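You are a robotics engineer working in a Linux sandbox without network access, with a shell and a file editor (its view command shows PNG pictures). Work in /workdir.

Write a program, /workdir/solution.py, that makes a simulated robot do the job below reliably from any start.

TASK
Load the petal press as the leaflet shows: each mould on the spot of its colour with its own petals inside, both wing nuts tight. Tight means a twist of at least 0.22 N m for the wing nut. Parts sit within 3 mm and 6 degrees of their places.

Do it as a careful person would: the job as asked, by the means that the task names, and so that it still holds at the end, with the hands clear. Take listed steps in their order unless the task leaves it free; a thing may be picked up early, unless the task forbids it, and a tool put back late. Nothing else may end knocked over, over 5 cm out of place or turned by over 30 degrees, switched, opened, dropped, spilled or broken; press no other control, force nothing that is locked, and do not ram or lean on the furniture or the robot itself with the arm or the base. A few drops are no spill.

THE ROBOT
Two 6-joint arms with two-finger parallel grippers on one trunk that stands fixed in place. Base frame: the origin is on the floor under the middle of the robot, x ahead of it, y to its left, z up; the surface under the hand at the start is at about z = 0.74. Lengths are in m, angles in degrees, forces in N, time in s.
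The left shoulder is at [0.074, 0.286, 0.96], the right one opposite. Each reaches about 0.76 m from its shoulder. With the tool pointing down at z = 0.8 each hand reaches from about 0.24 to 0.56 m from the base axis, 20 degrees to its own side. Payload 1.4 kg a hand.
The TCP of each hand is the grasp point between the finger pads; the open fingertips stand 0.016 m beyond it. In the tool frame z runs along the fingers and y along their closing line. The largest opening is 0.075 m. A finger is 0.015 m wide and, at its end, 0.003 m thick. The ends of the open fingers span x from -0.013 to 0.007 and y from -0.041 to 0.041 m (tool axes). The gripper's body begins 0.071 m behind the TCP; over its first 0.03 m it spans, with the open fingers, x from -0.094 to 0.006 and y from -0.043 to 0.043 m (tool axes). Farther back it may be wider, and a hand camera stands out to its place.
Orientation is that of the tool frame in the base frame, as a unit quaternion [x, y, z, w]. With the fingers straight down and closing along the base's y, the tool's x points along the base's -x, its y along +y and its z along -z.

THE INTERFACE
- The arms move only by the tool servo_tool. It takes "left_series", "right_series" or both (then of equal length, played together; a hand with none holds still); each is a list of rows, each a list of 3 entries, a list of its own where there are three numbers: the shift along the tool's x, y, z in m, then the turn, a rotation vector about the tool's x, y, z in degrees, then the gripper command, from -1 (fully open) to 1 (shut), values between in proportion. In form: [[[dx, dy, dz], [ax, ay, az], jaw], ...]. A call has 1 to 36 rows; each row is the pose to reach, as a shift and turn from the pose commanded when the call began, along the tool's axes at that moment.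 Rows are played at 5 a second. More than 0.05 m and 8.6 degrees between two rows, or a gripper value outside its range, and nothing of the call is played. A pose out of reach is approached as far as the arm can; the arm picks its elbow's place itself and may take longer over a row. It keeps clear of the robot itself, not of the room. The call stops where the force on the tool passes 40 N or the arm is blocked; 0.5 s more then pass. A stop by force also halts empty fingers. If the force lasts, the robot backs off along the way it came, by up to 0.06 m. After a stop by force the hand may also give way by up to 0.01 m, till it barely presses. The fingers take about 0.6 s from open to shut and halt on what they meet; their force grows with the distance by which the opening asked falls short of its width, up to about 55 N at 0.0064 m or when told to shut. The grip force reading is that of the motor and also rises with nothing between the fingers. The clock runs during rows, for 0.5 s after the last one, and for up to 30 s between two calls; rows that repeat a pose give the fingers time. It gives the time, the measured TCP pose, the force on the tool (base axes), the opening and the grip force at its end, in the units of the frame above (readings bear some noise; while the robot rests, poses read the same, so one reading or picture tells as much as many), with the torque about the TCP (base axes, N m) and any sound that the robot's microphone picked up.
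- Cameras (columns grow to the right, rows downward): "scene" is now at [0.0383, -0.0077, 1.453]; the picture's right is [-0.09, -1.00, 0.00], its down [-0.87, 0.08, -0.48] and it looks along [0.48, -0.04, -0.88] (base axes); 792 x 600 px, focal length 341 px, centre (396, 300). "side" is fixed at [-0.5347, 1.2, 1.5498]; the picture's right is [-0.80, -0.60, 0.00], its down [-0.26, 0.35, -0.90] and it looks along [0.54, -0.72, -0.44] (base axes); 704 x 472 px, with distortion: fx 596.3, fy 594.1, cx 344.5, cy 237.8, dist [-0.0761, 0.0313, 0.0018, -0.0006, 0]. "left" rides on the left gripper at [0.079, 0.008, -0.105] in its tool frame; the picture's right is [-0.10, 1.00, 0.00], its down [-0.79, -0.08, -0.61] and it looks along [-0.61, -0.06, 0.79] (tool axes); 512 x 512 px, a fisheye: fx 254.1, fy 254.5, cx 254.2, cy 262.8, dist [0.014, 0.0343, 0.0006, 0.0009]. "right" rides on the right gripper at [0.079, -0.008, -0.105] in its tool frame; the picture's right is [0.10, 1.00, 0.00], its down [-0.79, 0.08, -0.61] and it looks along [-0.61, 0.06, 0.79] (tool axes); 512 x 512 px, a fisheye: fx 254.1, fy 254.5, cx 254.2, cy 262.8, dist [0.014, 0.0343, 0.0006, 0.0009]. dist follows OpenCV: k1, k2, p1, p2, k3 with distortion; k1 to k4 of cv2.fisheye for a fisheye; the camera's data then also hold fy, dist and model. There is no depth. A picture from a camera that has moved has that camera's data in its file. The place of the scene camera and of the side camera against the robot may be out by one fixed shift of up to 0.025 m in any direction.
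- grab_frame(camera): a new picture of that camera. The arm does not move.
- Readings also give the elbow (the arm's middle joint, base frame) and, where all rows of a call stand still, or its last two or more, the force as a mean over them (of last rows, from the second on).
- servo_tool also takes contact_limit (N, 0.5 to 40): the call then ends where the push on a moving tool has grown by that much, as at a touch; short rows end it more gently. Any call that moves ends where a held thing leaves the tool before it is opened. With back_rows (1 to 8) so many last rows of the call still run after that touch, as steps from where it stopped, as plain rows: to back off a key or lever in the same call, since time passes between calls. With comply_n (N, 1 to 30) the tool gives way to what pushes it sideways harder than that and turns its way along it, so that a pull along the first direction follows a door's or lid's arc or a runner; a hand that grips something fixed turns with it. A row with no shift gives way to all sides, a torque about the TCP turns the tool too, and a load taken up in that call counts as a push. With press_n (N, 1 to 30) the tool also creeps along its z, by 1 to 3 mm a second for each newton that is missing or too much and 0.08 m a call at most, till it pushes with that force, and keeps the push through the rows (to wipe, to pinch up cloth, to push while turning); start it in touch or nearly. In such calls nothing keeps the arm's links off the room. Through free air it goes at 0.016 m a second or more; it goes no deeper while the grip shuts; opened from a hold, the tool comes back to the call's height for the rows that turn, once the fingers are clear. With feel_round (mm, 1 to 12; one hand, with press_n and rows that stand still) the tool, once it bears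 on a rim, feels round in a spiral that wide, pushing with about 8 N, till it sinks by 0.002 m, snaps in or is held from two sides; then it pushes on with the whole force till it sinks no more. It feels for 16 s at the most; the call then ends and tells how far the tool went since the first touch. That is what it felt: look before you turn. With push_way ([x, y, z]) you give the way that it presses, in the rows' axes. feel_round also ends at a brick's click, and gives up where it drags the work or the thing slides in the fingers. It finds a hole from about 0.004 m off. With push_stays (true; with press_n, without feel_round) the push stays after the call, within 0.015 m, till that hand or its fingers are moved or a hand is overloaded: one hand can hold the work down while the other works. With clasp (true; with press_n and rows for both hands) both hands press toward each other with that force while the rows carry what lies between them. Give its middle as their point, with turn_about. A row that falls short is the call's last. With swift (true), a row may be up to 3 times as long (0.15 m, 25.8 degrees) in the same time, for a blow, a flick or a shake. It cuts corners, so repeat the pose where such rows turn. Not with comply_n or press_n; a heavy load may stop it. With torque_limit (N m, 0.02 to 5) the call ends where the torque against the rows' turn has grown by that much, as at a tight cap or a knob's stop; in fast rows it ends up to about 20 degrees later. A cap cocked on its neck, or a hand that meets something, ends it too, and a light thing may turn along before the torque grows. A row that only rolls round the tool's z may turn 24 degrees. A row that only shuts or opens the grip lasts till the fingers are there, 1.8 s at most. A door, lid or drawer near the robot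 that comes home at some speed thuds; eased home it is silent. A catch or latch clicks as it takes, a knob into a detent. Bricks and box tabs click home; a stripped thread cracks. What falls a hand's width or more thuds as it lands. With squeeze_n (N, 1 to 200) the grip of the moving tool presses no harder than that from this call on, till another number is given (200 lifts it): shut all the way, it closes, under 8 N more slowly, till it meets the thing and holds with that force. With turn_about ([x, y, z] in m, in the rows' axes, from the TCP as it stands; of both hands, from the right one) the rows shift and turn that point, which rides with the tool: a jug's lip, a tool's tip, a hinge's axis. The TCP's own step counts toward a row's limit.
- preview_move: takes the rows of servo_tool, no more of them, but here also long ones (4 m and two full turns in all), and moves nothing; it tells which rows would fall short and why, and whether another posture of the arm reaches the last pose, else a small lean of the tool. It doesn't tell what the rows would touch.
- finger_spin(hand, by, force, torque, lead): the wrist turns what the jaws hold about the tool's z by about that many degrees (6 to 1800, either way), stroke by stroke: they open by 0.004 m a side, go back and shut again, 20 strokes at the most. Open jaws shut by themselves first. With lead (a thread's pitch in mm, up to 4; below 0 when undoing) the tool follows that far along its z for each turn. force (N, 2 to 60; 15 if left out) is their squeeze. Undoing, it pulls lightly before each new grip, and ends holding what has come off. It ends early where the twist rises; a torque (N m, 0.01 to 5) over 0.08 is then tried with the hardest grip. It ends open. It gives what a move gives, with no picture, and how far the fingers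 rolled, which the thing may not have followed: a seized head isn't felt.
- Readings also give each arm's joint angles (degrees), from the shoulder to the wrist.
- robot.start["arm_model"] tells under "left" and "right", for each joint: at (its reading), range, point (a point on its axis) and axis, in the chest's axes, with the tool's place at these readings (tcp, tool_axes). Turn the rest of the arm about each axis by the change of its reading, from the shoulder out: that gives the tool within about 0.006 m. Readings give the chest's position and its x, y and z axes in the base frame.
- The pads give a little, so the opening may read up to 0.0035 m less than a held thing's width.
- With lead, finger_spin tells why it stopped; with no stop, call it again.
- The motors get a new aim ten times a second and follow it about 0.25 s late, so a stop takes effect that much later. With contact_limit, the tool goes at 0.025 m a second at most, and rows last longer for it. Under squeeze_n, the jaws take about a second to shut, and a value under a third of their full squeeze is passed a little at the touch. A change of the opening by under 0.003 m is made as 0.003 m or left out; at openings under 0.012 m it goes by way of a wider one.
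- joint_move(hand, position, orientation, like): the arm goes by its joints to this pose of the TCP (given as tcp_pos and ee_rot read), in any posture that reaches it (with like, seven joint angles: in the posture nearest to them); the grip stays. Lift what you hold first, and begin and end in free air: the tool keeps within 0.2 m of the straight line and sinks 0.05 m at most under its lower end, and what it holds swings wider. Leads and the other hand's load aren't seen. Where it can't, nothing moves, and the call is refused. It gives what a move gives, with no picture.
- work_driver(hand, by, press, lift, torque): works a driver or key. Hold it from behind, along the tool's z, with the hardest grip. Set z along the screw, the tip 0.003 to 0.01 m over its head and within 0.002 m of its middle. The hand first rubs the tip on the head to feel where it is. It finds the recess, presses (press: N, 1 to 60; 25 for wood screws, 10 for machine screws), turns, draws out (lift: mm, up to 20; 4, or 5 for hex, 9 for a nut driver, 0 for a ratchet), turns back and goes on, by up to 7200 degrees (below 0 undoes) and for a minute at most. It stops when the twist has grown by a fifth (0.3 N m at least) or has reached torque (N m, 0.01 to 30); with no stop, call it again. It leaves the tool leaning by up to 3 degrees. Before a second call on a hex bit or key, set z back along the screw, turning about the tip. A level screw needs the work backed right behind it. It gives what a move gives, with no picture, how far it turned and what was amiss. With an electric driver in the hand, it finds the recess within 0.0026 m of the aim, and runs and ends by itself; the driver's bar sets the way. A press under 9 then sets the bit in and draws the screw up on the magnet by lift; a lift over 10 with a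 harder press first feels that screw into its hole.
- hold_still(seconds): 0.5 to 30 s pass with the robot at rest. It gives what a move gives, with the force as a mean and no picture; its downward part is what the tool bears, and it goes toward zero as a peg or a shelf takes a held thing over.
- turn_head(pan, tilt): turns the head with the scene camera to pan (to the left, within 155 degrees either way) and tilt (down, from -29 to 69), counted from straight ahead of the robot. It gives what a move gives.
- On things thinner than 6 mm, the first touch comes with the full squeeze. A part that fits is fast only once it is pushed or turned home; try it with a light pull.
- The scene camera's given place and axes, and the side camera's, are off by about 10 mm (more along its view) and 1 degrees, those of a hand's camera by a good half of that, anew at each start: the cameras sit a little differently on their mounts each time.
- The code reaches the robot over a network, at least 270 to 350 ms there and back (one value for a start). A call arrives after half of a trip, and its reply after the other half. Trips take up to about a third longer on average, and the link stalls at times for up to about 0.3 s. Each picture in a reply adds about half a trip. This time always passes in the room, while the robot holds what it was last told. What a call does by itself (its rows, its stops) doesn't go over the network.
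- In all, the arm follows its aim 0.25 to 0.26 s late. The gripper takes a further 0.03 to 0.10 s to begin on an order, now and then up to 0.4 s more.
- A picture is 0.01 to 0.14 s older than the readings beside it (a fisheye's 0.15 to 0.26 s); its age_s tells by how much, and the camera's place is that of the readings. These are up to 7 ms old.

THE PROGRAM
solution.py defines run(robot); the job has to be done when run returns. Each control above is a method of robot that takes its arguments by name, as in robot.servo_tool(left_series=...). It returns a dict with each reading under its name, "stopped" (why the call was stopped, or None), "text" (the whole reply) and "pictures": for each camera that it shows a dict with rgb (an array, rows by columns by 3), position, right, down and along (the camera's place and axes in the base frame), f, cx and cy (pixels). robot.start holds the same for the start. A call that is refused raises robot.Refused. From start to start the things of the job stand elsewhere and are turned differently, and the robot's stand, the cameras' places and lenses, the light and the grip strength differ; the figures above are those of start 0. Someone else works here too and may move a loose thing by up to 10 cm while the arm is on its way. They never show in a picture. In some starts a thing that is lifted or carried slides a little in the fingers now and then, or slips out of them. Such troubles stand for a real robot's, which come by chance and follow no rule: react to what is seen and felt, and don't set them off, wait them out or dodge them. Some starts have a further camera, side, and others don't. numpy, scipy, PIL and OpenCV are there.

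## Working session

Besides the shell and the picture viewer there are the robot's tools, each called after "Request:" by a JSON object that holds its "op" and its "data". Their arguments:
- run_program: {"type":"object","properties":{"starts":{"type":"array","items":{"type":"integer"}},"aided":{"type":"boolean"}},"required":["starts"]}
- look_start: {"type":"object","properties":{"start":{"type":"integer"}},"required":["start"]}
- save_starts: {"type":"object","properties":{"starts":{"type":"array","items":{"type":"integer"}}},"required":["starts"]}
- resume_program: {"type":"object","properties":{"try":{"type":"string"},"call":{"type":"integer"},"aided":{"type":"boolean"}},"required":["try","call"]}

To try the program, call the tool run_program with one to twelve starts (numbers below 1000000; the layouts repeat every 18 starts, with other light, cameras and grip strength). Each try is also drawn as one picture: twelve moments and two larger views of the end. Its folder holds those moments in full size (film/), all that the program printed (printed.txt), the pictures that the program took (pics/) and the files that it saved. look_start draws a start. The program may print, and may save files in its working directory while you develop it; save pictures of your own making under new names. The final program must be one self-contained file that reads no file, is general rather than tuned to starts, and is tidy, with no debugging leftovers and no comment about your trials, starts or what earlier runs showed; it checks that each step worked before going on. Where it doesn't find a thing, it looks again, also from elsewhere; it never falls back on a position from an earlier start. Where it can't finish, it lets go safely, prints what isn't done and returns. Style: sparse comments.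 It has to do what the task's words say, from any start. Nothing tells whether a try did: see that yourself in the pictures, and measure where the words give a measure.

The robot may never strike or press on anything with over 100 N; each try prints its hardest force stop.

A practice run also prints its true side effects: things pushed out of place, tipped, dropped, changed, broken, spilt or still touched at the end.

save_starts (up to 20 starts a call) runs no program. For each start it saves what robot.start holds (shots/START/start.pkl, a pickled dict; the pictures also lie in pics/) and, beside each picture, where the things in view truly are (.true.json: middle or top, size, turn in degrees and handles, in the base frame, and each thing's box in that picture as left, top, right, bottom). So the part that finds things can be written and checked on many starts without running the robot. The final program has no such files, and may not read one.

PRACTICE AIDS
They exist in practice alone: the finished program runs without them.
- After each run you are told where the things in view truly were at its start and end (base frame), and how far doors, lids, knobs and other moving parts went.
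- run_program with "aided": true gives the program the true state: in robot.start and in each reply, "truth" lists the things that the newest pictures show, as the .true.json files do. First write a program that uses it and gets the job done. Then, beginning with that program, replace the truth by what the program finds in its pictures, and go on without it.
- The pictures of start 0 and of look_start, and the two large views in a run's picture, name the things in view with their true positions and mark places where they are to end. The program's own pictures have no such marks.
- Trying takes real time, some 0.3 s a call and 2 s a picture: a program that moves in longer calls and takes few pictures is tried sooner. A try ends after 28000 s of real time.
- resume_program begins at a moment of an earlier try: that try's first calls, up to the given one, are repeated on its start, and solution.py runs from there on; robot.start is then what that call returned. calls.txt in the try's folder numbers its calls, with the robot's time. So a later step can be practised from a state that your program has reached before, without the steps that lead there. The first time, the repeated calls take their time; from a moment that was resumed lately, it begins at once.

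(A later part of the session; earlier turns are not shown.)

```bash
cd /workdir && cat src/x1.py src/snap.py src/devtail.py lv.py dev.py t4.py lay.py
```

```text
RNG=np.random.default_rng(1)
def strategy(tag,arm,body,seat,job):
    entry=ENTRY[body.kind];T=job.hover(arm,body,seat,entry);q=arm.near(T,0.0);c=(T@body.local)[:3,3]
    f=arm.FRICTION;Ji=np.linalg.inv(arm.rates(q,c));P=lambda F:q+arm.strain(q,c,F)-arm.bias
    lat=lambda r,a:Ji[:,:2]@(r*MM*np.array([math.cos(a),math.sin(a)]))
    h0=job.misfit(body,seat)[1]
    up=arm.led([arm.near(job.hover(arm,body,seat,h),0.0) for h in np.linspace(h0,entry+7,4)])
    tail=[P(F)+1.5*(-1)**k*f for k,F in enumerate((1.3,1.8,2.3,2.5,2.5))]+[P(2.5)]
    if tag=='A': s=[P(.8)+a*f for a in arm.SHAKE[:-1]]
    if tag=='B': s=[P(1)+lat(.12*k,.8*k)+2*(-1)**k*f for k in range(20)]
    if tag=='G': s=[P(1.8)+lat(.16*k,.8*k)+1.6*(-1)**k*f for k in range(20)]
    if tag=='C': s=[P(1)+(2-.05*k)*f*1.414*np.cos(math.pi*(k/2+.25)-np.array([1,0,0,0,1,1])*math.pi/2) for k in range(20)]
    if tag=='D': s=[P(1)+1.5*(-1)**k*abs(f)*(1,1,1,0,0,1)+(1-.022*k)*np.radians([0,0,0,1.3*math.cos(.9*k),1.4*math.sin(.9*k),0]) for k in range(20)]
    if tag=='H': s=[P(1)+(2-.04*k)*f*RNG.choice([-1,1],6) for k in range(20)]
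    if tag=='E':
        s=arm.led([arm.near(job.hover(arm,body,seat,h),0.0) for h in [*np.linspace(h0,entry+9,4),*np.linspace(entry+9,entry,6)]])
        return s+[s[-1]+arm.strain(q,c,F) for F in(.5,1,1.5,2,2.5)]
    return up+s+tail
def trial(job,tag,arm,body,seat):
    arm.play(strategy(tag,arm,body,seat,job))
    if body.kind in('petal','nut'): job.bench.look(arm)
    x=untwist(inv(seat())@body.pose());sunk=ENTRY[body.kind]-x[2]/MM
    note('TRIAL',body.kind,tag,sunk,x[:2]/MM,x[3:]/DEG)
    return sunk>min(3.2,.6*ENTRY[body.kind])
def watch(self,arm,body,seat):
    self.bench.look(arm);x=untwist(inv(seat())@body.pose())
    note("held",body.name,x[:3]/MM,x[3:]/DEG,"support",round(body.support,2),"in hand",body.local[:3,3]/MM,arm.width/MM)
Job.watch=watch
ROUNDS={}
def place(self,body,move):
    arm,bench=move.arm,self.bench;where=inv(bench.base.pose())@move.end;seat=lambda:bench.base.pose()@where
    entry=ENTRY[body.kind]*move.final
    path=self.route(arm,self.hover(arm,body,seat,entry+10));arm.settle(path[:-1],path[-1])
    bench.world.loosen(body.at,sigmas(0.3,0.2,1,0.01 if body.kind in ROUND else 1))
    self.watch(arm,body,seat)
    if move.final:
        self.ease(arm,self.hover(arm,body,seat,entry+4),1);self.watch(arm,body,seat)
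        for r in range(ROUNDS.pop(body.kind,0)):
            for tag in RNG.permutation(list('ABCDEGH')): trial(self,tag,arm,body,seat)
            self.watch(arm,body,seat)
        for tag in 'BDAHCBDAHC'[:3 if body.kind=='nut' else 10]:
            ok=trial(self,tag,arm,body,seat);self.watch(arm,body,seat)
            if ok: break
        if body.kind=='nut': return nut(self,arm,body,seat)
    h0=self.misfit(body,seat)[1]
    if not move.final or ok: arm.play(arm.led([arm.near(self.hover(arm,body,seat,h),0.0) for h in np.linspace(h0,-2,int(abs(h0)/5)+3)]))
    self.watch(arm,body,seat)
    self.release(arm,body,bench.base if move.final else None,seat);self.rise(arm,0.03);bench.look(arm)
    x=untwist(inv(seat())@body.pose());note("RESULT",body.name,move.final,x[:3]/MM,x[3:]/DEG,"support",round(body.support,2))
Job.place=place
def rise(self,arm,height):
    T=arm.pose();arm.play(arm.led([arm.near(raised(T,h),0.0) for h in np.linspace(0,height,int(height/.008)+3)[1:]]))
Job.rise=rise
def about(c,a): return flat(*c,a)@flat(*-c)
def nut(job,arm,body,seat):
    B=job.bench;c=seat()[:3,3]
    def pull():
        q=arm.q;arm.play([q-arm.bias+arm.strain(q,c,F) for F in(0,-2,-4,-4)]);note('PULL');job.watch(arm,body,seat)
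        free=arm.pose()[2,3]-arm.pose(q=q)[2,3]>3*MM
        if free:
            for tag in 'BD':
                if trial(job,tag,arm,body,seat): break
        return free
    free=pull();total=0
    for k in range(4):
        T=arm.pose();Ts=np.array([about(c,-a*DEG)@T for a in np.arange(0,46,5)]);qs,m=arm.solve(Ts)
        if m.min()<2*DEG or Room(B,body).hand(raised(Ts,.006),arm.width).min()<2*MM: break
        arm.play([q+arm.strain(q,c,3) for q in arm.led(list(qs))]);total+=45
        S=seat()@flat(0,0,0,-45*DEG);seat=lambda S=S:S
        note('TURNED',total,(arm.q-arm.goal)/DEG);job.watch(arm,body,seat)
        if free: free=pull()
        else: break
    T=body.pose();arm.holding=None;arm.play([(arm.q-arm.bias,0.03)]*4);body.put(T,sigmas(1,1.5,3,8),B.base)
    job.watch(arm,body,seat);job.rise(arm,0.035);job.watch(arm,body,seat)
    if body.support<.4: return
    # stir
    best=None;room=Room(B,body);tip=np.array([(FRONT,0,TIP),(BACK,0,TIP)])*MM
    for yaw in np.arange(24)*15*DEG:
        for lean in np.radians([-21,-10,0,10,20,30]):
            R=rot_axis(2,yaw)@rot_axis(1,-lean)@DOWN;z=body.pose()[2,3]+12*MM-(tip@R.T)[:,2].min()
            Ts=pose(R,at(circle(.024,*c[:2],8),z));m=arm.solve(Ts)[1].min()
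            cost=(lean/DEG/20)**2+(10*DEG/max(m,1e-3))**2+100*(room.hand(Ts,0).min()<5*MM)+.1*abs(wrap(yaw-yaw_of(arm.pose()@pose(DOWN))))
            if best is None or cost<best[0]: best=(cost,R,yaw,lean)
    note('STIR',best[0],best[2]/DEG,best[3]/DEG);R=best[1]
    V=np.array([p for d in np.arange(0,16,.5) for s in(1,-1) for p in finger_section(d,s,0,9)])*MM@R.T;low=V[:,2].min();V=V[V[:,2]<low+7*MM]
    def spot(a,z):
        u=np.array([math.cos(a),math.sin(a),0]);t=np.cross(u,UP);w=np.exp(V@t/(2*MM));p=w@V/w.sum()
        return pose(R,c*(1,1,0)+u*(14.5*MM-p@u)-t*((V@t).max()+1.8*MM)+UP*(z-low))
    for rnd in range(5):
        N=body.pose();a0=yaw_of(N)+40*DEG;z=N[2,3]+12*MM;turns=(1,2,3,3,3)[rnd]
        arm.opening=0.0
        path=job.route(arm,raised(spot(a0,z),.02));arm.play(path)
        down=[arm.near(raised(spot(a0,z),h),0.0) for h in(.015,.01,.005,0)]
        A=np.arange(1,turns*16+2)*22.5*DEG
        arm.play(arm.led(down+[arm.near(spot(a0-a,z-1.25*MM*a/2/math.pi),0.0) for a in A]))
        B.picture(arm.name)
        job.rise(arm,.025);arm.play([(arm.goal,.05)]*3)
        body.put(raised(N,-1.25*MM*turns),sigmas(.5,1+.5*turns,2,10),B.base);body.sure=False
        note('STIRRED',turns);job.watch(arm,body,seat)
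def main(job):
    B=job.bench;job.prepare();n=int(os.getcwd().split('start')[-1])
    for g in(B.sleeves,B.washers,B.nuts): job.seats.update(zip(sorted(g,key=lambda b:(inv(B.base.pose())@b.pose())[0,3]),(-1,1)))
    if n in(4,6,13):
        job.mount([b for b in B.nuts if job.seats[b]==1][0])
    else:
        ROUNDS.update(lower=3,petal=1,lid=4,sleeve=2);k=1+n%2
        for b in(B.lowers[k],B.petals[k],B.lids[k],B.sleeves[0]): job.mount(b)

import pickle, time, traceback
np.set_printoptions(precision=1,suppress=True,linewidth=200)
def show(T): return '(%.1f %.1f %.1f y%.1f t%.1f)'%(T[0,3]/MM,T[1,3]/MM,(T[2,3]-TABLE*(T[2,3]>.5))/MM,yaw_of(T)/DEG,tilt_of(T)/DEG)
def snapshot(B):
    N=B.world.nodes
    def enc(v): return ('node',N.index(v)) if isinstance(v,(Body,Arm)) else v
    skip=('world','shape','robot','chain','fingers','screens','at')
    return dict(P=B.world.P,nodes=[{k:enc(v) for k,v in n.__dict__.items() if k not in skip and not(k=='reply' and v.get('pictures'))} for n in N])
def restore(B,S,maps):
    N=B.world.nodes;B.world.P=S['P'].copy();B.__dict__.update(maps)
    for n,d in zip(N,S['nodes']):
        for k,v in d.items(): setattr(n,k,N[v[1]] if isinstance(v,tuple) and v and isinstance(v[0],str) and v[0]=='node' else v.copy() if isinstance(v,np.ndarray) else v)
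def readlog(f):
    L=[]
    with open(f,'rb') as h:
        while True:
            try: L.append(pickle.load(h))
            except Exception: return L

cv2.setNumThreads(0)
class Logged:
    def __init__(s,r): s.r=r;s.start=r.start;s.Refused=r.Refused;s.n=0;s.t=0;s.f=open('log.pkl','wb');s.txt=open('notes.txt','w');s.bench=None;s.maps=False;s.put(dict(call='start',reply=dict(r.start)))
    def put(s,e): pickle.dump(dict(e,n=s.n),s.f);s.f.flush()
    def __getattr__(s,name):
        def call(**k):
            B=s.bench;st=pickle.dumps(snapshot(B))
            if not s.maps and hasattr(B,'mapped'): s.maps=True;s.put(dict(call='maps',maps={a:getattr(B,a) for a in('table','from_edge','from_tall','wall','mapped')}))
            try: r=getattr(s.r,name)(**k)
            except s.Refused as e: note('REFUSED',name,e);raise
            s.n+=1;s.t=r.get('t',s.t);e=dict(r)
            e['pictures']={c:dict(p,rgb=cv2.imencode('.png',p['rgb'],[cv2.IMWRITE_PNG_COMPRESSION,1])[1]) for c,p in (r.get('pictures') or {}).items()}
            s.put(dict(call=name,args=k,reply=e,state=st))
            extra=[l for l in r['text'].split('\n') if not l.startswith(('t:','left_','right_','chest','head pan','left joints allow','right joints allow'))]
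            if extra and name!='grab_frame': note('TEXT',name,extra)
            return r
        return call
LOG=None
def note(*a): print('%d t%.0f'%(LOG.n,LOG.t),*[round(float(x),2) if isinstance(x,(float,np.floating)) else np.array(x) if isinstance(x,tuple) else x for x in a],file=LOG.txt,flush=True)
def record(*a): pass
import builtins
def print(*a,**k):
    if 'file' in k: builtins.print(*a,**k)
    else: note('PRINT',*a)
def run(robot):
    global LOG
    LOG=Logged(robot);t0=time.time();job=Job(LOG);LOG.bench=job.bench
    try: main(job)
    except Exception: note(traceback.format_exc());builtins.print(traceback.format_exc()[-600:])
    builtins.print('real',round(time.time()-t0),'cpu',round(time.process_time()),'calls',LOG.n)
def main(job): job.work()
"""lv.py run n1 n2 ... [o] [c=x0,y0,x1,y1] [s=scale] [k=cols] : pictures of a log (o: overlay of the state after it)"""
from dev import *
import dev
exec(open('/workdir/src/snap.py').read())
class Fake:
    def grab_frame(self,camera): return dict(pictures={camera:self.pic})
def opening(run):
    L=readlog(f'/workdir/runs/{run}/log.pkl');R=Fake();R.start=L[0]['reply'];B=Bench(R)
    maps=([e['maps'] for e in L if e['call']=='maps'] or [{}])[-1]
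    return {e['n']:e for e in L if e['call'] not in('maps','start')},R,B,maps
def pic(e):
    c,p=list(e['reply']['pictures'].items())[0];return c,dict(p,rgb=cv2.imdecode(p['rgb'],1))
if __name__=='__main__':
    A=sys.argv[2:];O=dict(a.split('=') for a in A if '=' in a);L,R,B,maps=opening(sys.argv[1]);ims=[]
    crop=eval(O.get('c','110,130,400,390'));s=int(O.get('s',2))
    for n in [int(a) for a in A if a.isdigit()]:
        while L[n]['call']!='grab_frame': n+=1
        c,p=pic(L[n]);v=View(p)
        if 'o' in A and n+1 in L:
            restore(B,pickle.loads(L[n+1]['state']),maps);a=B.arms[c=='right'];v.pose=(B.head if c=='scene' else a.camera).pose()
            m=draw(v,B.things(),[] if c=='scene' else [(sh,nd.pose()) for sh,nd in a.screens],s,crop)
        else:
            m=cv2.resize((255*np.clip(p['rgb'][crop[1]:crop[3],crop[0]:crop[2],::-1]/255,0,1)**float(O.get('g',.8))).astype('uint8'),None,fx=s,fy=s,interpolation=cv2.INTER_CUBIC)
        m=np.ascontiguousarray(m);cv2.putText(m,'%d %s'%(n,c),(5,18),0,0.6,(0,255,255),2);ims.append(m)
    mont(ims,O.get('f','a.png'),int(O.get('k',min(3,len(ims)))),1,flip=False)
import pickle,glob,sys,json,time,os
os.environ['OPENBLAS_NUM_THREADS']='1'
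for _f in [f for f in('kin','cam','shape','view','parts','world','find','arm','bench','plan','job') if os.path.exists(f'/workdir/src/{f}.py')]: exec(compile(open(f'/workdir/src/{_f}.py').read(),_f,'exec'))
from mont import mont
np.set_printoptions(precision=2,suppress=True,linewidth=200)
def T_of(r,h): return pose(Rotation.from_quat(r[h+'_ee_rot']).as_matrix(), r[h+'_tcp_pos'])
def draw(v,things,others=(),s=3,crop=None,spacing=3,gamma=0.8):
    e=v.edges(things,others,spacing);P,uv,n,J=v.place(e,[T for _,T in things])
    m=cv2.resize((255*np.clip(v.image[...,::-1]/255,0,1)**gamma).astype('uint8'),None,fx=s,fy=s,interpolation=cv2.INTER_CUBIC)
    if len(e):
      w,st=v.peaks(e,uv,n,3);ok=((abs(w)<1)*st).max(1)>0.3
      for p,o in zip((uv+.5)*s-.5,ok): cv2.circle(m,(int(p[0]*16),int(p[1]*16)),14,(0,255,0) if o else (0,0,255),-1,cv2.LINE_AA,4)
    if crop: m=m[crop[1]*s:crop[3]*s,crop[0]*s:crop[2]*s]
    return m
from scipy.spatial import cKDTree
def dshape(build,p,h=0.02):
    s0=build(p);D=[]
    for k in range(len(p)):
        q=np.array(p,float);q[k]+=h;s=build(q)
        key=lambda r:np.c_[r[:,:3],0.01*(r[:,6:9]+r[:,12:15])]
        j=cKDTree(key(s.rows)).query(key(s0.rows))[1];d=s.rows[j,:3]-s0.rows[:,:3];t=s.rows[j,3:6]
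        d-=t*(d*t).sum(1)[:,None];d[norm(d)>h*MM*80]=0;D.append(d/h)
    return s0,cKDTree(s0.rows[:,:3]),np.stack(D,-1)
def linear(v,e,poses,win=0.8):
    P,uv,n,J=v.place(e,poses);wh,st=v.peaks(e,uv,n,2*win+1.5)
    like=st*np.exp(-.5*(wh/win)**2);tot=like.sum(1)+1e-9
    return P,np.einsum('ni,nij->nj',n,J),(like*wh).sum(1)/tot,e.weight*tot/(tot+.25),uv,n
def note(*a): print(*a)
def show(T): return '(%.1f %.1f %.1f y%.1f t%.1f)'%(T[0,3]/MM,T[1,3]/MM,(T[2,3]-TABLE*(T[2,3]>.5))/MM,yaw_of(T)/DEG,tilt_of(T)/DEG)
def record(*a): pass
from dev import *
from lay import truth
import dev
dev.note=lambda *a:None
class Fake: pass
NM={'base':'petal press base','pink petals':'cosmos petal stack','red petals':'rose petal stack','orange petals':'poppy petal stack','purple petals':'lily petal stack','sleeve 1':'stop sleeve','washer 1':'thick washer'}
for s in map(int,sys.argv[1:]):
    R=Fake();R.start=pickle.load(open(f'shots/{s}/start.pkl','rb'));B=Bench(R);tr=truth(s)
    for b in B.parts:
        n=NM.get(b.name,b.name.replace(' lid',' mould lid'))
        if n in tr: b.put(flat(*tr[n]['centre'][:2],tr[n]['foot_top_z'][0],tr[n]['yaw']*DEG),1e-3)
    B.on_map=lambda P:P;bx=B.base.pose()[0,3];B.wall=bx+.22
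    X=(CORNER[0]+np.arange(CELLS[0])*CELL)[:,None]+np.zeros(CELLS);Y=CORNER[1]+np.arange(CELLS[1])*CELL
    B.from_edge=X-(bx-.17);B.from_tall=np.where(abs(Y-B.base.pose()[1,3])<.2,bx+.075-X,.1)
    o=[];t=time.time()
    for grp,z in((B.lowers,0),(B.petals,12.5),(B.lids,19.5),(B.sleeves[:1]*2,0),([B.bar],34),(B.washers[:1]*2,48)):
        for k,b in enumerate(grp):
            if not b.known: o.append('?');continue
            x={4:PITCH*(k-1.5),2:STUD*(2*k-1),1:0}[len(grp)];seat=B.base.pose()@flat(x*MM,0,(PLATE+z)*MM)
            m=Planner(B,b).plan(seat);d='%s%d/%.0f'%(m.arm.name[0],m.grip.lean/DEG,m.cost)
            if not m.final:
                old=b.local;b.local=m.end;m=Planner(B,b).plan(seat);b.local=old;d+='>%s%d'%(m.arm.name[0],m.grip.lean/DEG)+'!'*(not m.final)
            o.append(d+'x'*(m.grip.cost==.7))
            if len(grp)!=2: b.local=seat
        o.append('|')
    print(s,round(time.time()-t,1),' '.join(o))
import json,glob,pickle,sys,numpy as np,cv2
def truth(s):
    T={}
    for f in glob.glob(f'shots/{s}/pics/*.true.json'):
        for t in json.load(open(f))['things']: T[t['name']]=t
    return T
if __name__=='__main__':
  L=np.array([0.06,0.3]);R=np.array([0.06,-0.3])
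  ims=[]
  for s in range(18):
    T=truth(s);b=T['petal press base'];c=np.array(b['centre'][:2]);a=np.radians(b['yaw']);u=np.array([np.cos(a),np.sin(a)]);u*=np.sign(u[1])
    d=lambda p,S:int(1000*np.linalg.norm(np.array(p[:2])-S))
    print(s,'studs/pockets L/R',' '.join(f'{d(c+u*k,L)}/{d(c+u*k,R)}' for k in(.125,.075,.025,-.025,-.075,-.125)),
      '| moulds',sorted(min(d(t['centre'],L),d(t['centre'],R)) for n,t in T.items() if 'mould' in n),'| petals',max(d(t['centre'],R) for n,t in T.items() if 'stack' in n))
    p=pickle.load(open(f'shots/{s}/start.pkl','rb'))['pictures']['scene']
    X,Y=np.meshgrid(np.arange(0.85,0.12,-0.0025),np.arange(0.75,-0.85,-0.0025),indexing='ij')
    P=np.stack([X,Y,0*X+0.745],-1)-p['position'];z=P@p['along']
    m=cv2.remap(p['rgb'][...,::-1],(p['f']*(P@p['right'])/z+p['cx']).astype('f'),(p['f']*(P@p['down'])/z+p['cy']).astype('f'),cv2.INTER_CUBIC)
    for S in (L,R): cv2.circle(m,(int((0.75-S[1])/.0025),int((0.85-S[0])/.0025)),int(.535/.0025),(0,0,255),1)
    cv2.putText(m,str(s),(5,25),0,0.9,(0,0,255),2);ims.append(m)
  from mont import mont
  mont(ims,'a.png',3,1,flip=False)
```

View /workdir/start0/pics/000_scene.png

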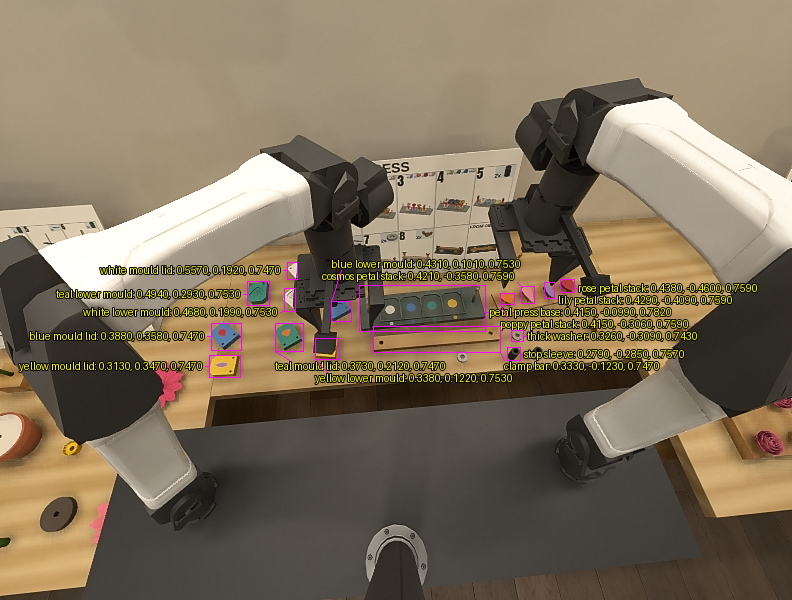

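```bash
cd /workdir && ls runs && grep -v "stops so far" runs/008_start6/notes.txt | grep -v "seek\|rest" | cut -c1-230 | tail -60
```

```text
002_start7
003_start7
004_start0
004_start1
004_start13
004_start3
004_start6
004_start9
005_start2
005_start7
006_start8
007_start0
007_start9
008_start0
008_start13
008_start3
008_start4
008_start5
008_start6
4 t5 track head camera 0.88 missed: []
6 t12 track right camera 0.91 missed: [('orange petals', 15, 0.36)]
8 t17 track right camera 0.9 missed: []
10 t25 track right camera 0.88 missed: []
13 t38 track left camera 0.94 missed: []
15 t43 track left camera 0.94 missed: []
17 t50 track left camera 0.92 missed: []
17 t50 PLAN nut 1 right 0 0.02 0.8 True (379.9 -524.5 0.0 y51.3 t0.0) (486.8 -276.9 82.0 y89.4 t0.0)
20 t65 track right camera 0.93 missed: [('pink petals', 13, 0.33)]
22 t70 track right camera 0.75 missed: []
22 t70 pick nut 1 off [-0.7  1.4  1.6] [-0.  -0.1 -0.5] support 0.54
24 t74 track right camera 0.76 missed: []
24 t74 pick nut 1 off [-2.2  0.3  1.6] [-0.3 -0.3 -0.3] support 0.55
26 t77 track right camera 0.78 missed: []
26 t77 pick nut 1 off [-0.9  0.3  1.6] [-0.2 -0.4 -0.2] support 0.64
27 t79 width 15.8 16.0 56.9
30 t86 track right camera 0.92 missed: []
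30 t86 held nut 1 [ 1.  -0.5  8.3] [ 0.3 -0.3  0.3] support 0.84 in hand [-2.1  0.1 19.5] 15.8
32 t90 track right camera 0.94 missed: []
32 t90 held nut 1 [ 0.7 -1.   4.7] [ 0.3 -0.2 -0. ] support 0.82 in hand [-2.   0.1 19.5] 15.8
34 t98 track right camera 0.92 missed: []
34 t98 TRIAL nut B 4.69 [0.1 0.8] [0.2 0.  0.1]
35 t98 track right camera 0.92 missed: []
35 t98 held nut 1 [-0.   0.8 -2.7] [0.3 0.2 0.1] support 0.73 in hand [-1.8  0.2 19.4] 15.8
36 t100 PULL
37 t100 track right camera 0.94 missed: []
37 t100 held nut 1 [-0.6 -2.5  0.9] [-0.4  0.5  0.1] support 0.81 in hand [-1.8  0.2 19.4] 15.8
39 t108 track right camera 0.91 missed: []
39 t108 TRIAL nut B 3.8 [-0.2  0.8] [ 0.4 -0.3 -0.1]
40 t111 TURNED 45 [ 0.2 -0.5 -0.3  0.1  0.5 -0.9]
41 t111 track right camera 0.89 missed: []
41 t111 held nut 1 [-0.4 -0.2 -6.3] [0.4 0.2 0.7] support 0.67 in hand [-1.8  0.2 19.4] 15.8
42 t114 PULL
43 t114 track right camera 0.89 missed: []
43 t114 held nut 1 [-0.3 -0.3 -6.1] [0.4 0.3 0.7] support 0.69 in hand [-1.8  0.2 19.4] 15.8
44 t118 TURNED 90 [ 0.3 -0.3 -1.   0.9  0.2 -0.7]
45 t118 track right camera 0.89 missed: []
45 t118 held nut 1 [-0.2 -0.3 -6.1] [0.1 0.1 1.2] support 0.76 in hand [-1.7  0.2 19.4] 15.8
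47 t120 track right camera 0.89 missed: []
47 t120 held nut 1 [-0.5 -0.7 -5.7] [-0.8 -0.6  1.6] support 0.79 in hand [124.4  -0.4  76.2] 29.7
49 t123 track right camera 0.92 missed: []
49 t123 held nut 1 [-0.5 -0.6 -5.7] [-0.6 -0.6  1.4] support 0.92 in hand [124.3  -0.5  76.2] 29.7
49 t123 STIR 0.27 285.0 0.0
54 t137 STIRRED 1
55 t137 track right camera 0.93 missed: []
55 t137 held nut 1 [-278.2 -361.7  733.4] [-1.   0.9 47.9] support 0.0 in hand [ 486.3 -277.5  815.1] 50.1
55 t137 PRINT out of reach
55 t137 PLAN nut 1 left -40 0.02 inf True (204.5 -634.7 815.7 y47.3 t1.4) (486.2 -276.9 82.1 y-90.7 t0.1)
```

```bash
cd /workdir && python lay.py && python t4.py 0 1 2 3 4 5 6 7 8 9 10 11 12 13 14 15 16 17
```

```text
0 studs/pockets L/R 446/480 479/448 515/420 553/396 592/377 634/365 | moulds [257, 325, 330, 333, 420, 421, 434, 508] | petals 410
1 studs/pockets L/R 411/545 432/505 457/468 487/432 520/400 555/372 | moulds [260, 276, 318, 374, 383, 391, 458, 546] | petals 398
2 studs/pockets L/R 563/615 585/586 611/561 639/539 670/520 703/506 | moulds [359, 384, 410, 470, 509, 533, 598, 610] | petals 516
3 studs/pockets L/R 470/437 506/407 544/382 584/362 625/348 668/340 | moulds [240, 280, 326, 365, 389, 427, 431, 473] | petals 351
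4 studs/pockets L/R 447/468 481/436 517/409 556/385 596/368 638/356 | moulds [184, 212, 262, 273, 370, 398, 464, 469] | petals 339
5 studs/pockets L/R 541/556 570/530 601/508 635/490 671/477 709/468 | moulds [337, 386, 420, 431, 524, 534, 534, 613] | petals 516
6 studs/pockets L/R 547/518 578/494 611/473 647/457 684/446 724/440 | moulds [284, 335, 381, 422, 450, 480, 492, 571] | petals 459
7 studs/pockets L/R 518/553 547/526 579/503 614/483 650/469 688/459 | moulds [335, 397, 423, 438, 538, 545, 633, 658] | petals 511
8 studs/pockets L/R 393/550 419/513 449/478 482/447 518/419 556/395 | moulds [207, 213, 252, 299, 335, 349, 442, 476] | petals 348
9 studs/pockets L/R 378/555 402/517 432/481 464/448 500/419 538/393 | moulds [211, 233, 256, 276, 328, 346, 382, 416] | petals 355
10 studs/pockets L/R 528/485 563/462 600/444 639/430 679/422 721/420 | moulds [291, 366, 373, 383, 467, 485, 560, 595] | petals 480
11 studs/pockets L/R 413/531 436/492 463/455 493/420 527/389 563/362 | moulds [181, 208, 239, 258, 339, 376, 461, 506] | petals 387
12 studs/pockets L/R 434/457 466/421 500/388 537/360 576/336 617/319 | moulds [235, 257, 260, 309, 366, 390, 474, 498] | petals 389
13 studs/pockets L/R 464/644 477/606 495/571 518/537 544/506 573/479 | moulds [303, 307, 368, 431, 456, 474, 536, 569] | petals 448
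14 studs/pockets L/R 480/611 502/578 527/548 556/522 588/498 622/479 | moulds [281, 308, 322, 377, 415, 429, 549, 568] | petals 451
15 studs/pockets L/R 498/443 532/414 569/390 608/371 648/358 689/352 | moulds [257, 265, 351, 361, 420, 477, 488, 549] | petals 480
16 studs/pockets L/R 511/565 531/530 555/498 583/469 613/443 646/422 | moulds [307, 327, 375, 378, 401, 456, 544, 551] | petals 464
17 studs/pockets L/R 502/426 539/399 577/377 617/361 658/351 701/347 | moulds [226, 278, 291, 358, 386, 394, 457, 469] | petals 459
0 2.4 l0/1 l16/2 l23/3 r8/1 | r0/1 r0/2x r0/2 r0/1 | l23/5x l16/2 l23/3 l0/5>r0 | r0/1 r0/1 | r0/1 | r0/1 r0/1 |
1 1.8 l23/4x l8/3x l0/1 l0/2 | r0/1 r0/2 r0/2 r8/2 | l16/2 l8/3x l48/10>l0 l-10/1 | l-40/inf l-40/inf | r0/1 | r0/1 r-10/2 |
2 4.3 l0/7>l-29 l36/8x l-40/inf l8/11>r42 | r36/6x r23/4x r0/2 r0/1 | l29/5x l0/10>r23x l36/12>r29 l0/8>r29 | l-29/3 r0/1 | r23/4 | r36/6 r0/1 |
3 3.9 l0/5>r0 r0/1 l0/5>r0 r16/2 | r8/2x r0/2x r0/2x r0/1 | r0/2x l23/3 l0/5>r0 r0/1 | r0/1 r0/1 | r0/1 | r0/1 r0/1 |
4 3.9 l29/4 l16/2 l8/5>r0 l0/5>r0 | r0/1 r0/2x r0/2 r0/1 | l0/2x l16/4x r-10/2 l0/5>r0 | r0/1 r0/1 | r0/1 | r0/1 r0/1 |
5 3.4 l29/4 l36/8x l0/8>r23 l36/11>r23 | r-10/2 r16/2x r0/2 r0/1 | r16/2 l0/5>r8 r23/4 l-10/5>r0 | l-10/2 r0/1 | r0/1 | r-20/2 r0/1 |
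6 2.7 l29/5x r16/3 l0/5>r0 l0/5>r0 | r0/1 r8/2x r0/2 r0/1 | r0/1 l0/5>r0 r8/1 r-29/4 | r-20/2 r-20/2 | r0/1 | r0/1 r0/1 |
7 3.1 l42/11>l23 l29/6x l0/8>r23 l-40/inf | r16/3x r16/2x r0/2 r0/1 | l-10/7>l23 l36/6 r16/4x l0/5>r0 | r-20/2 r0/1 | r0/1 | r-20/2 r0/1 |
8 2.8 l-20/2 l0/3x l16/2 l-20/6>r0 | r8/2 r8/2x r0/2 r0/1 | l-20/2 l0/1 r8/4x l0/5>r0 | r-20/2 r0/1 | r0/1 | r-20/2 r0/1 |
9 1.5 l0/1 l-20/4 l0/1 l0/5>r0 | r16/2x r8/2x r0/2 r0/1 | l-20/3 l0/1 l0/1 l8/1 | r-20/3 r0/1 | l0/1 | r-20/2 r0/1 |
10 4.5 l23/4 r16/3 l0/5>r0 l0/5>r0 | r0/1 r8/2x r0/2 r0/1 | l36/8>r0 l-20/6>r0 r8/1 r23/3 | r0/1 r0/1 | r0/1 | r0/1 r0/1 |
11 2.0 l16/3x l-40/inf l8/1 l16/2 | r16/2x r8/2x r8/2x r0/2x | l-10/1 l0/3x l0/3 l0/5>r0 | r-10/2 r0/1 | r0/1 | r-10/1 r0/1 |
12 4.1 r16/2 l8/1 l16/2 r0/1 | r0/1 r8/2x r0/2 r0/1 | l-29/7>r0 l0/5>r0 r8/1 l-20/6>r0 | r0/1 r0/1 | r0/1 | r0/1 r0/1 |
13 2.1 l0/1 l16/2 l16/6>l8 l23/3 | r8/5>l0 r29/5x r23/3x r8/2 | l0/1 l0/1 l-10/2 l23/3 | l-10/2 r0/1 | l8/1 | l29/4 r0/1 |
14 2.8 l8/1 l16/2 l23/5x l0/5>r-10 | r29/5x r23/3x r16/2x r0/1 | l8/1 l16/4x l23/7>r16 l0/5>r-10 | r36/6 r36/6 | r16/3 | l0/1 r0/1 |
15 2.8 l23/4x r0/1 l29/7>r0 l16/6>r0 | r0/1 r8/2x r8/2x r0/1 | r16/2 l29/4 l0/5>r0 r8/1 | r0/1 r0/1 | r0/1 | r0/1 r0/1 |
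16 2.3 l16/6>l-10 l-10/3 l0/6>r23 l0/6>r23 | r16/3 r8/2x r0/2 r0/1 | l16/3x l29/4 r23/3 l0/5>r-10 | r-20/3 r0/1 | r0/1 | r-20/2 r0/1 |
17 3.9 l0/5>r0 r0/1 l0/5>r0 r23/3 | r8/2x r0/2x r8/2x r0/1 | r0/1 l0/5>r0 r0/1 l0/5>r0 | r0/1 r0/1 | r0/1 | r0/1 r0/1 |
```

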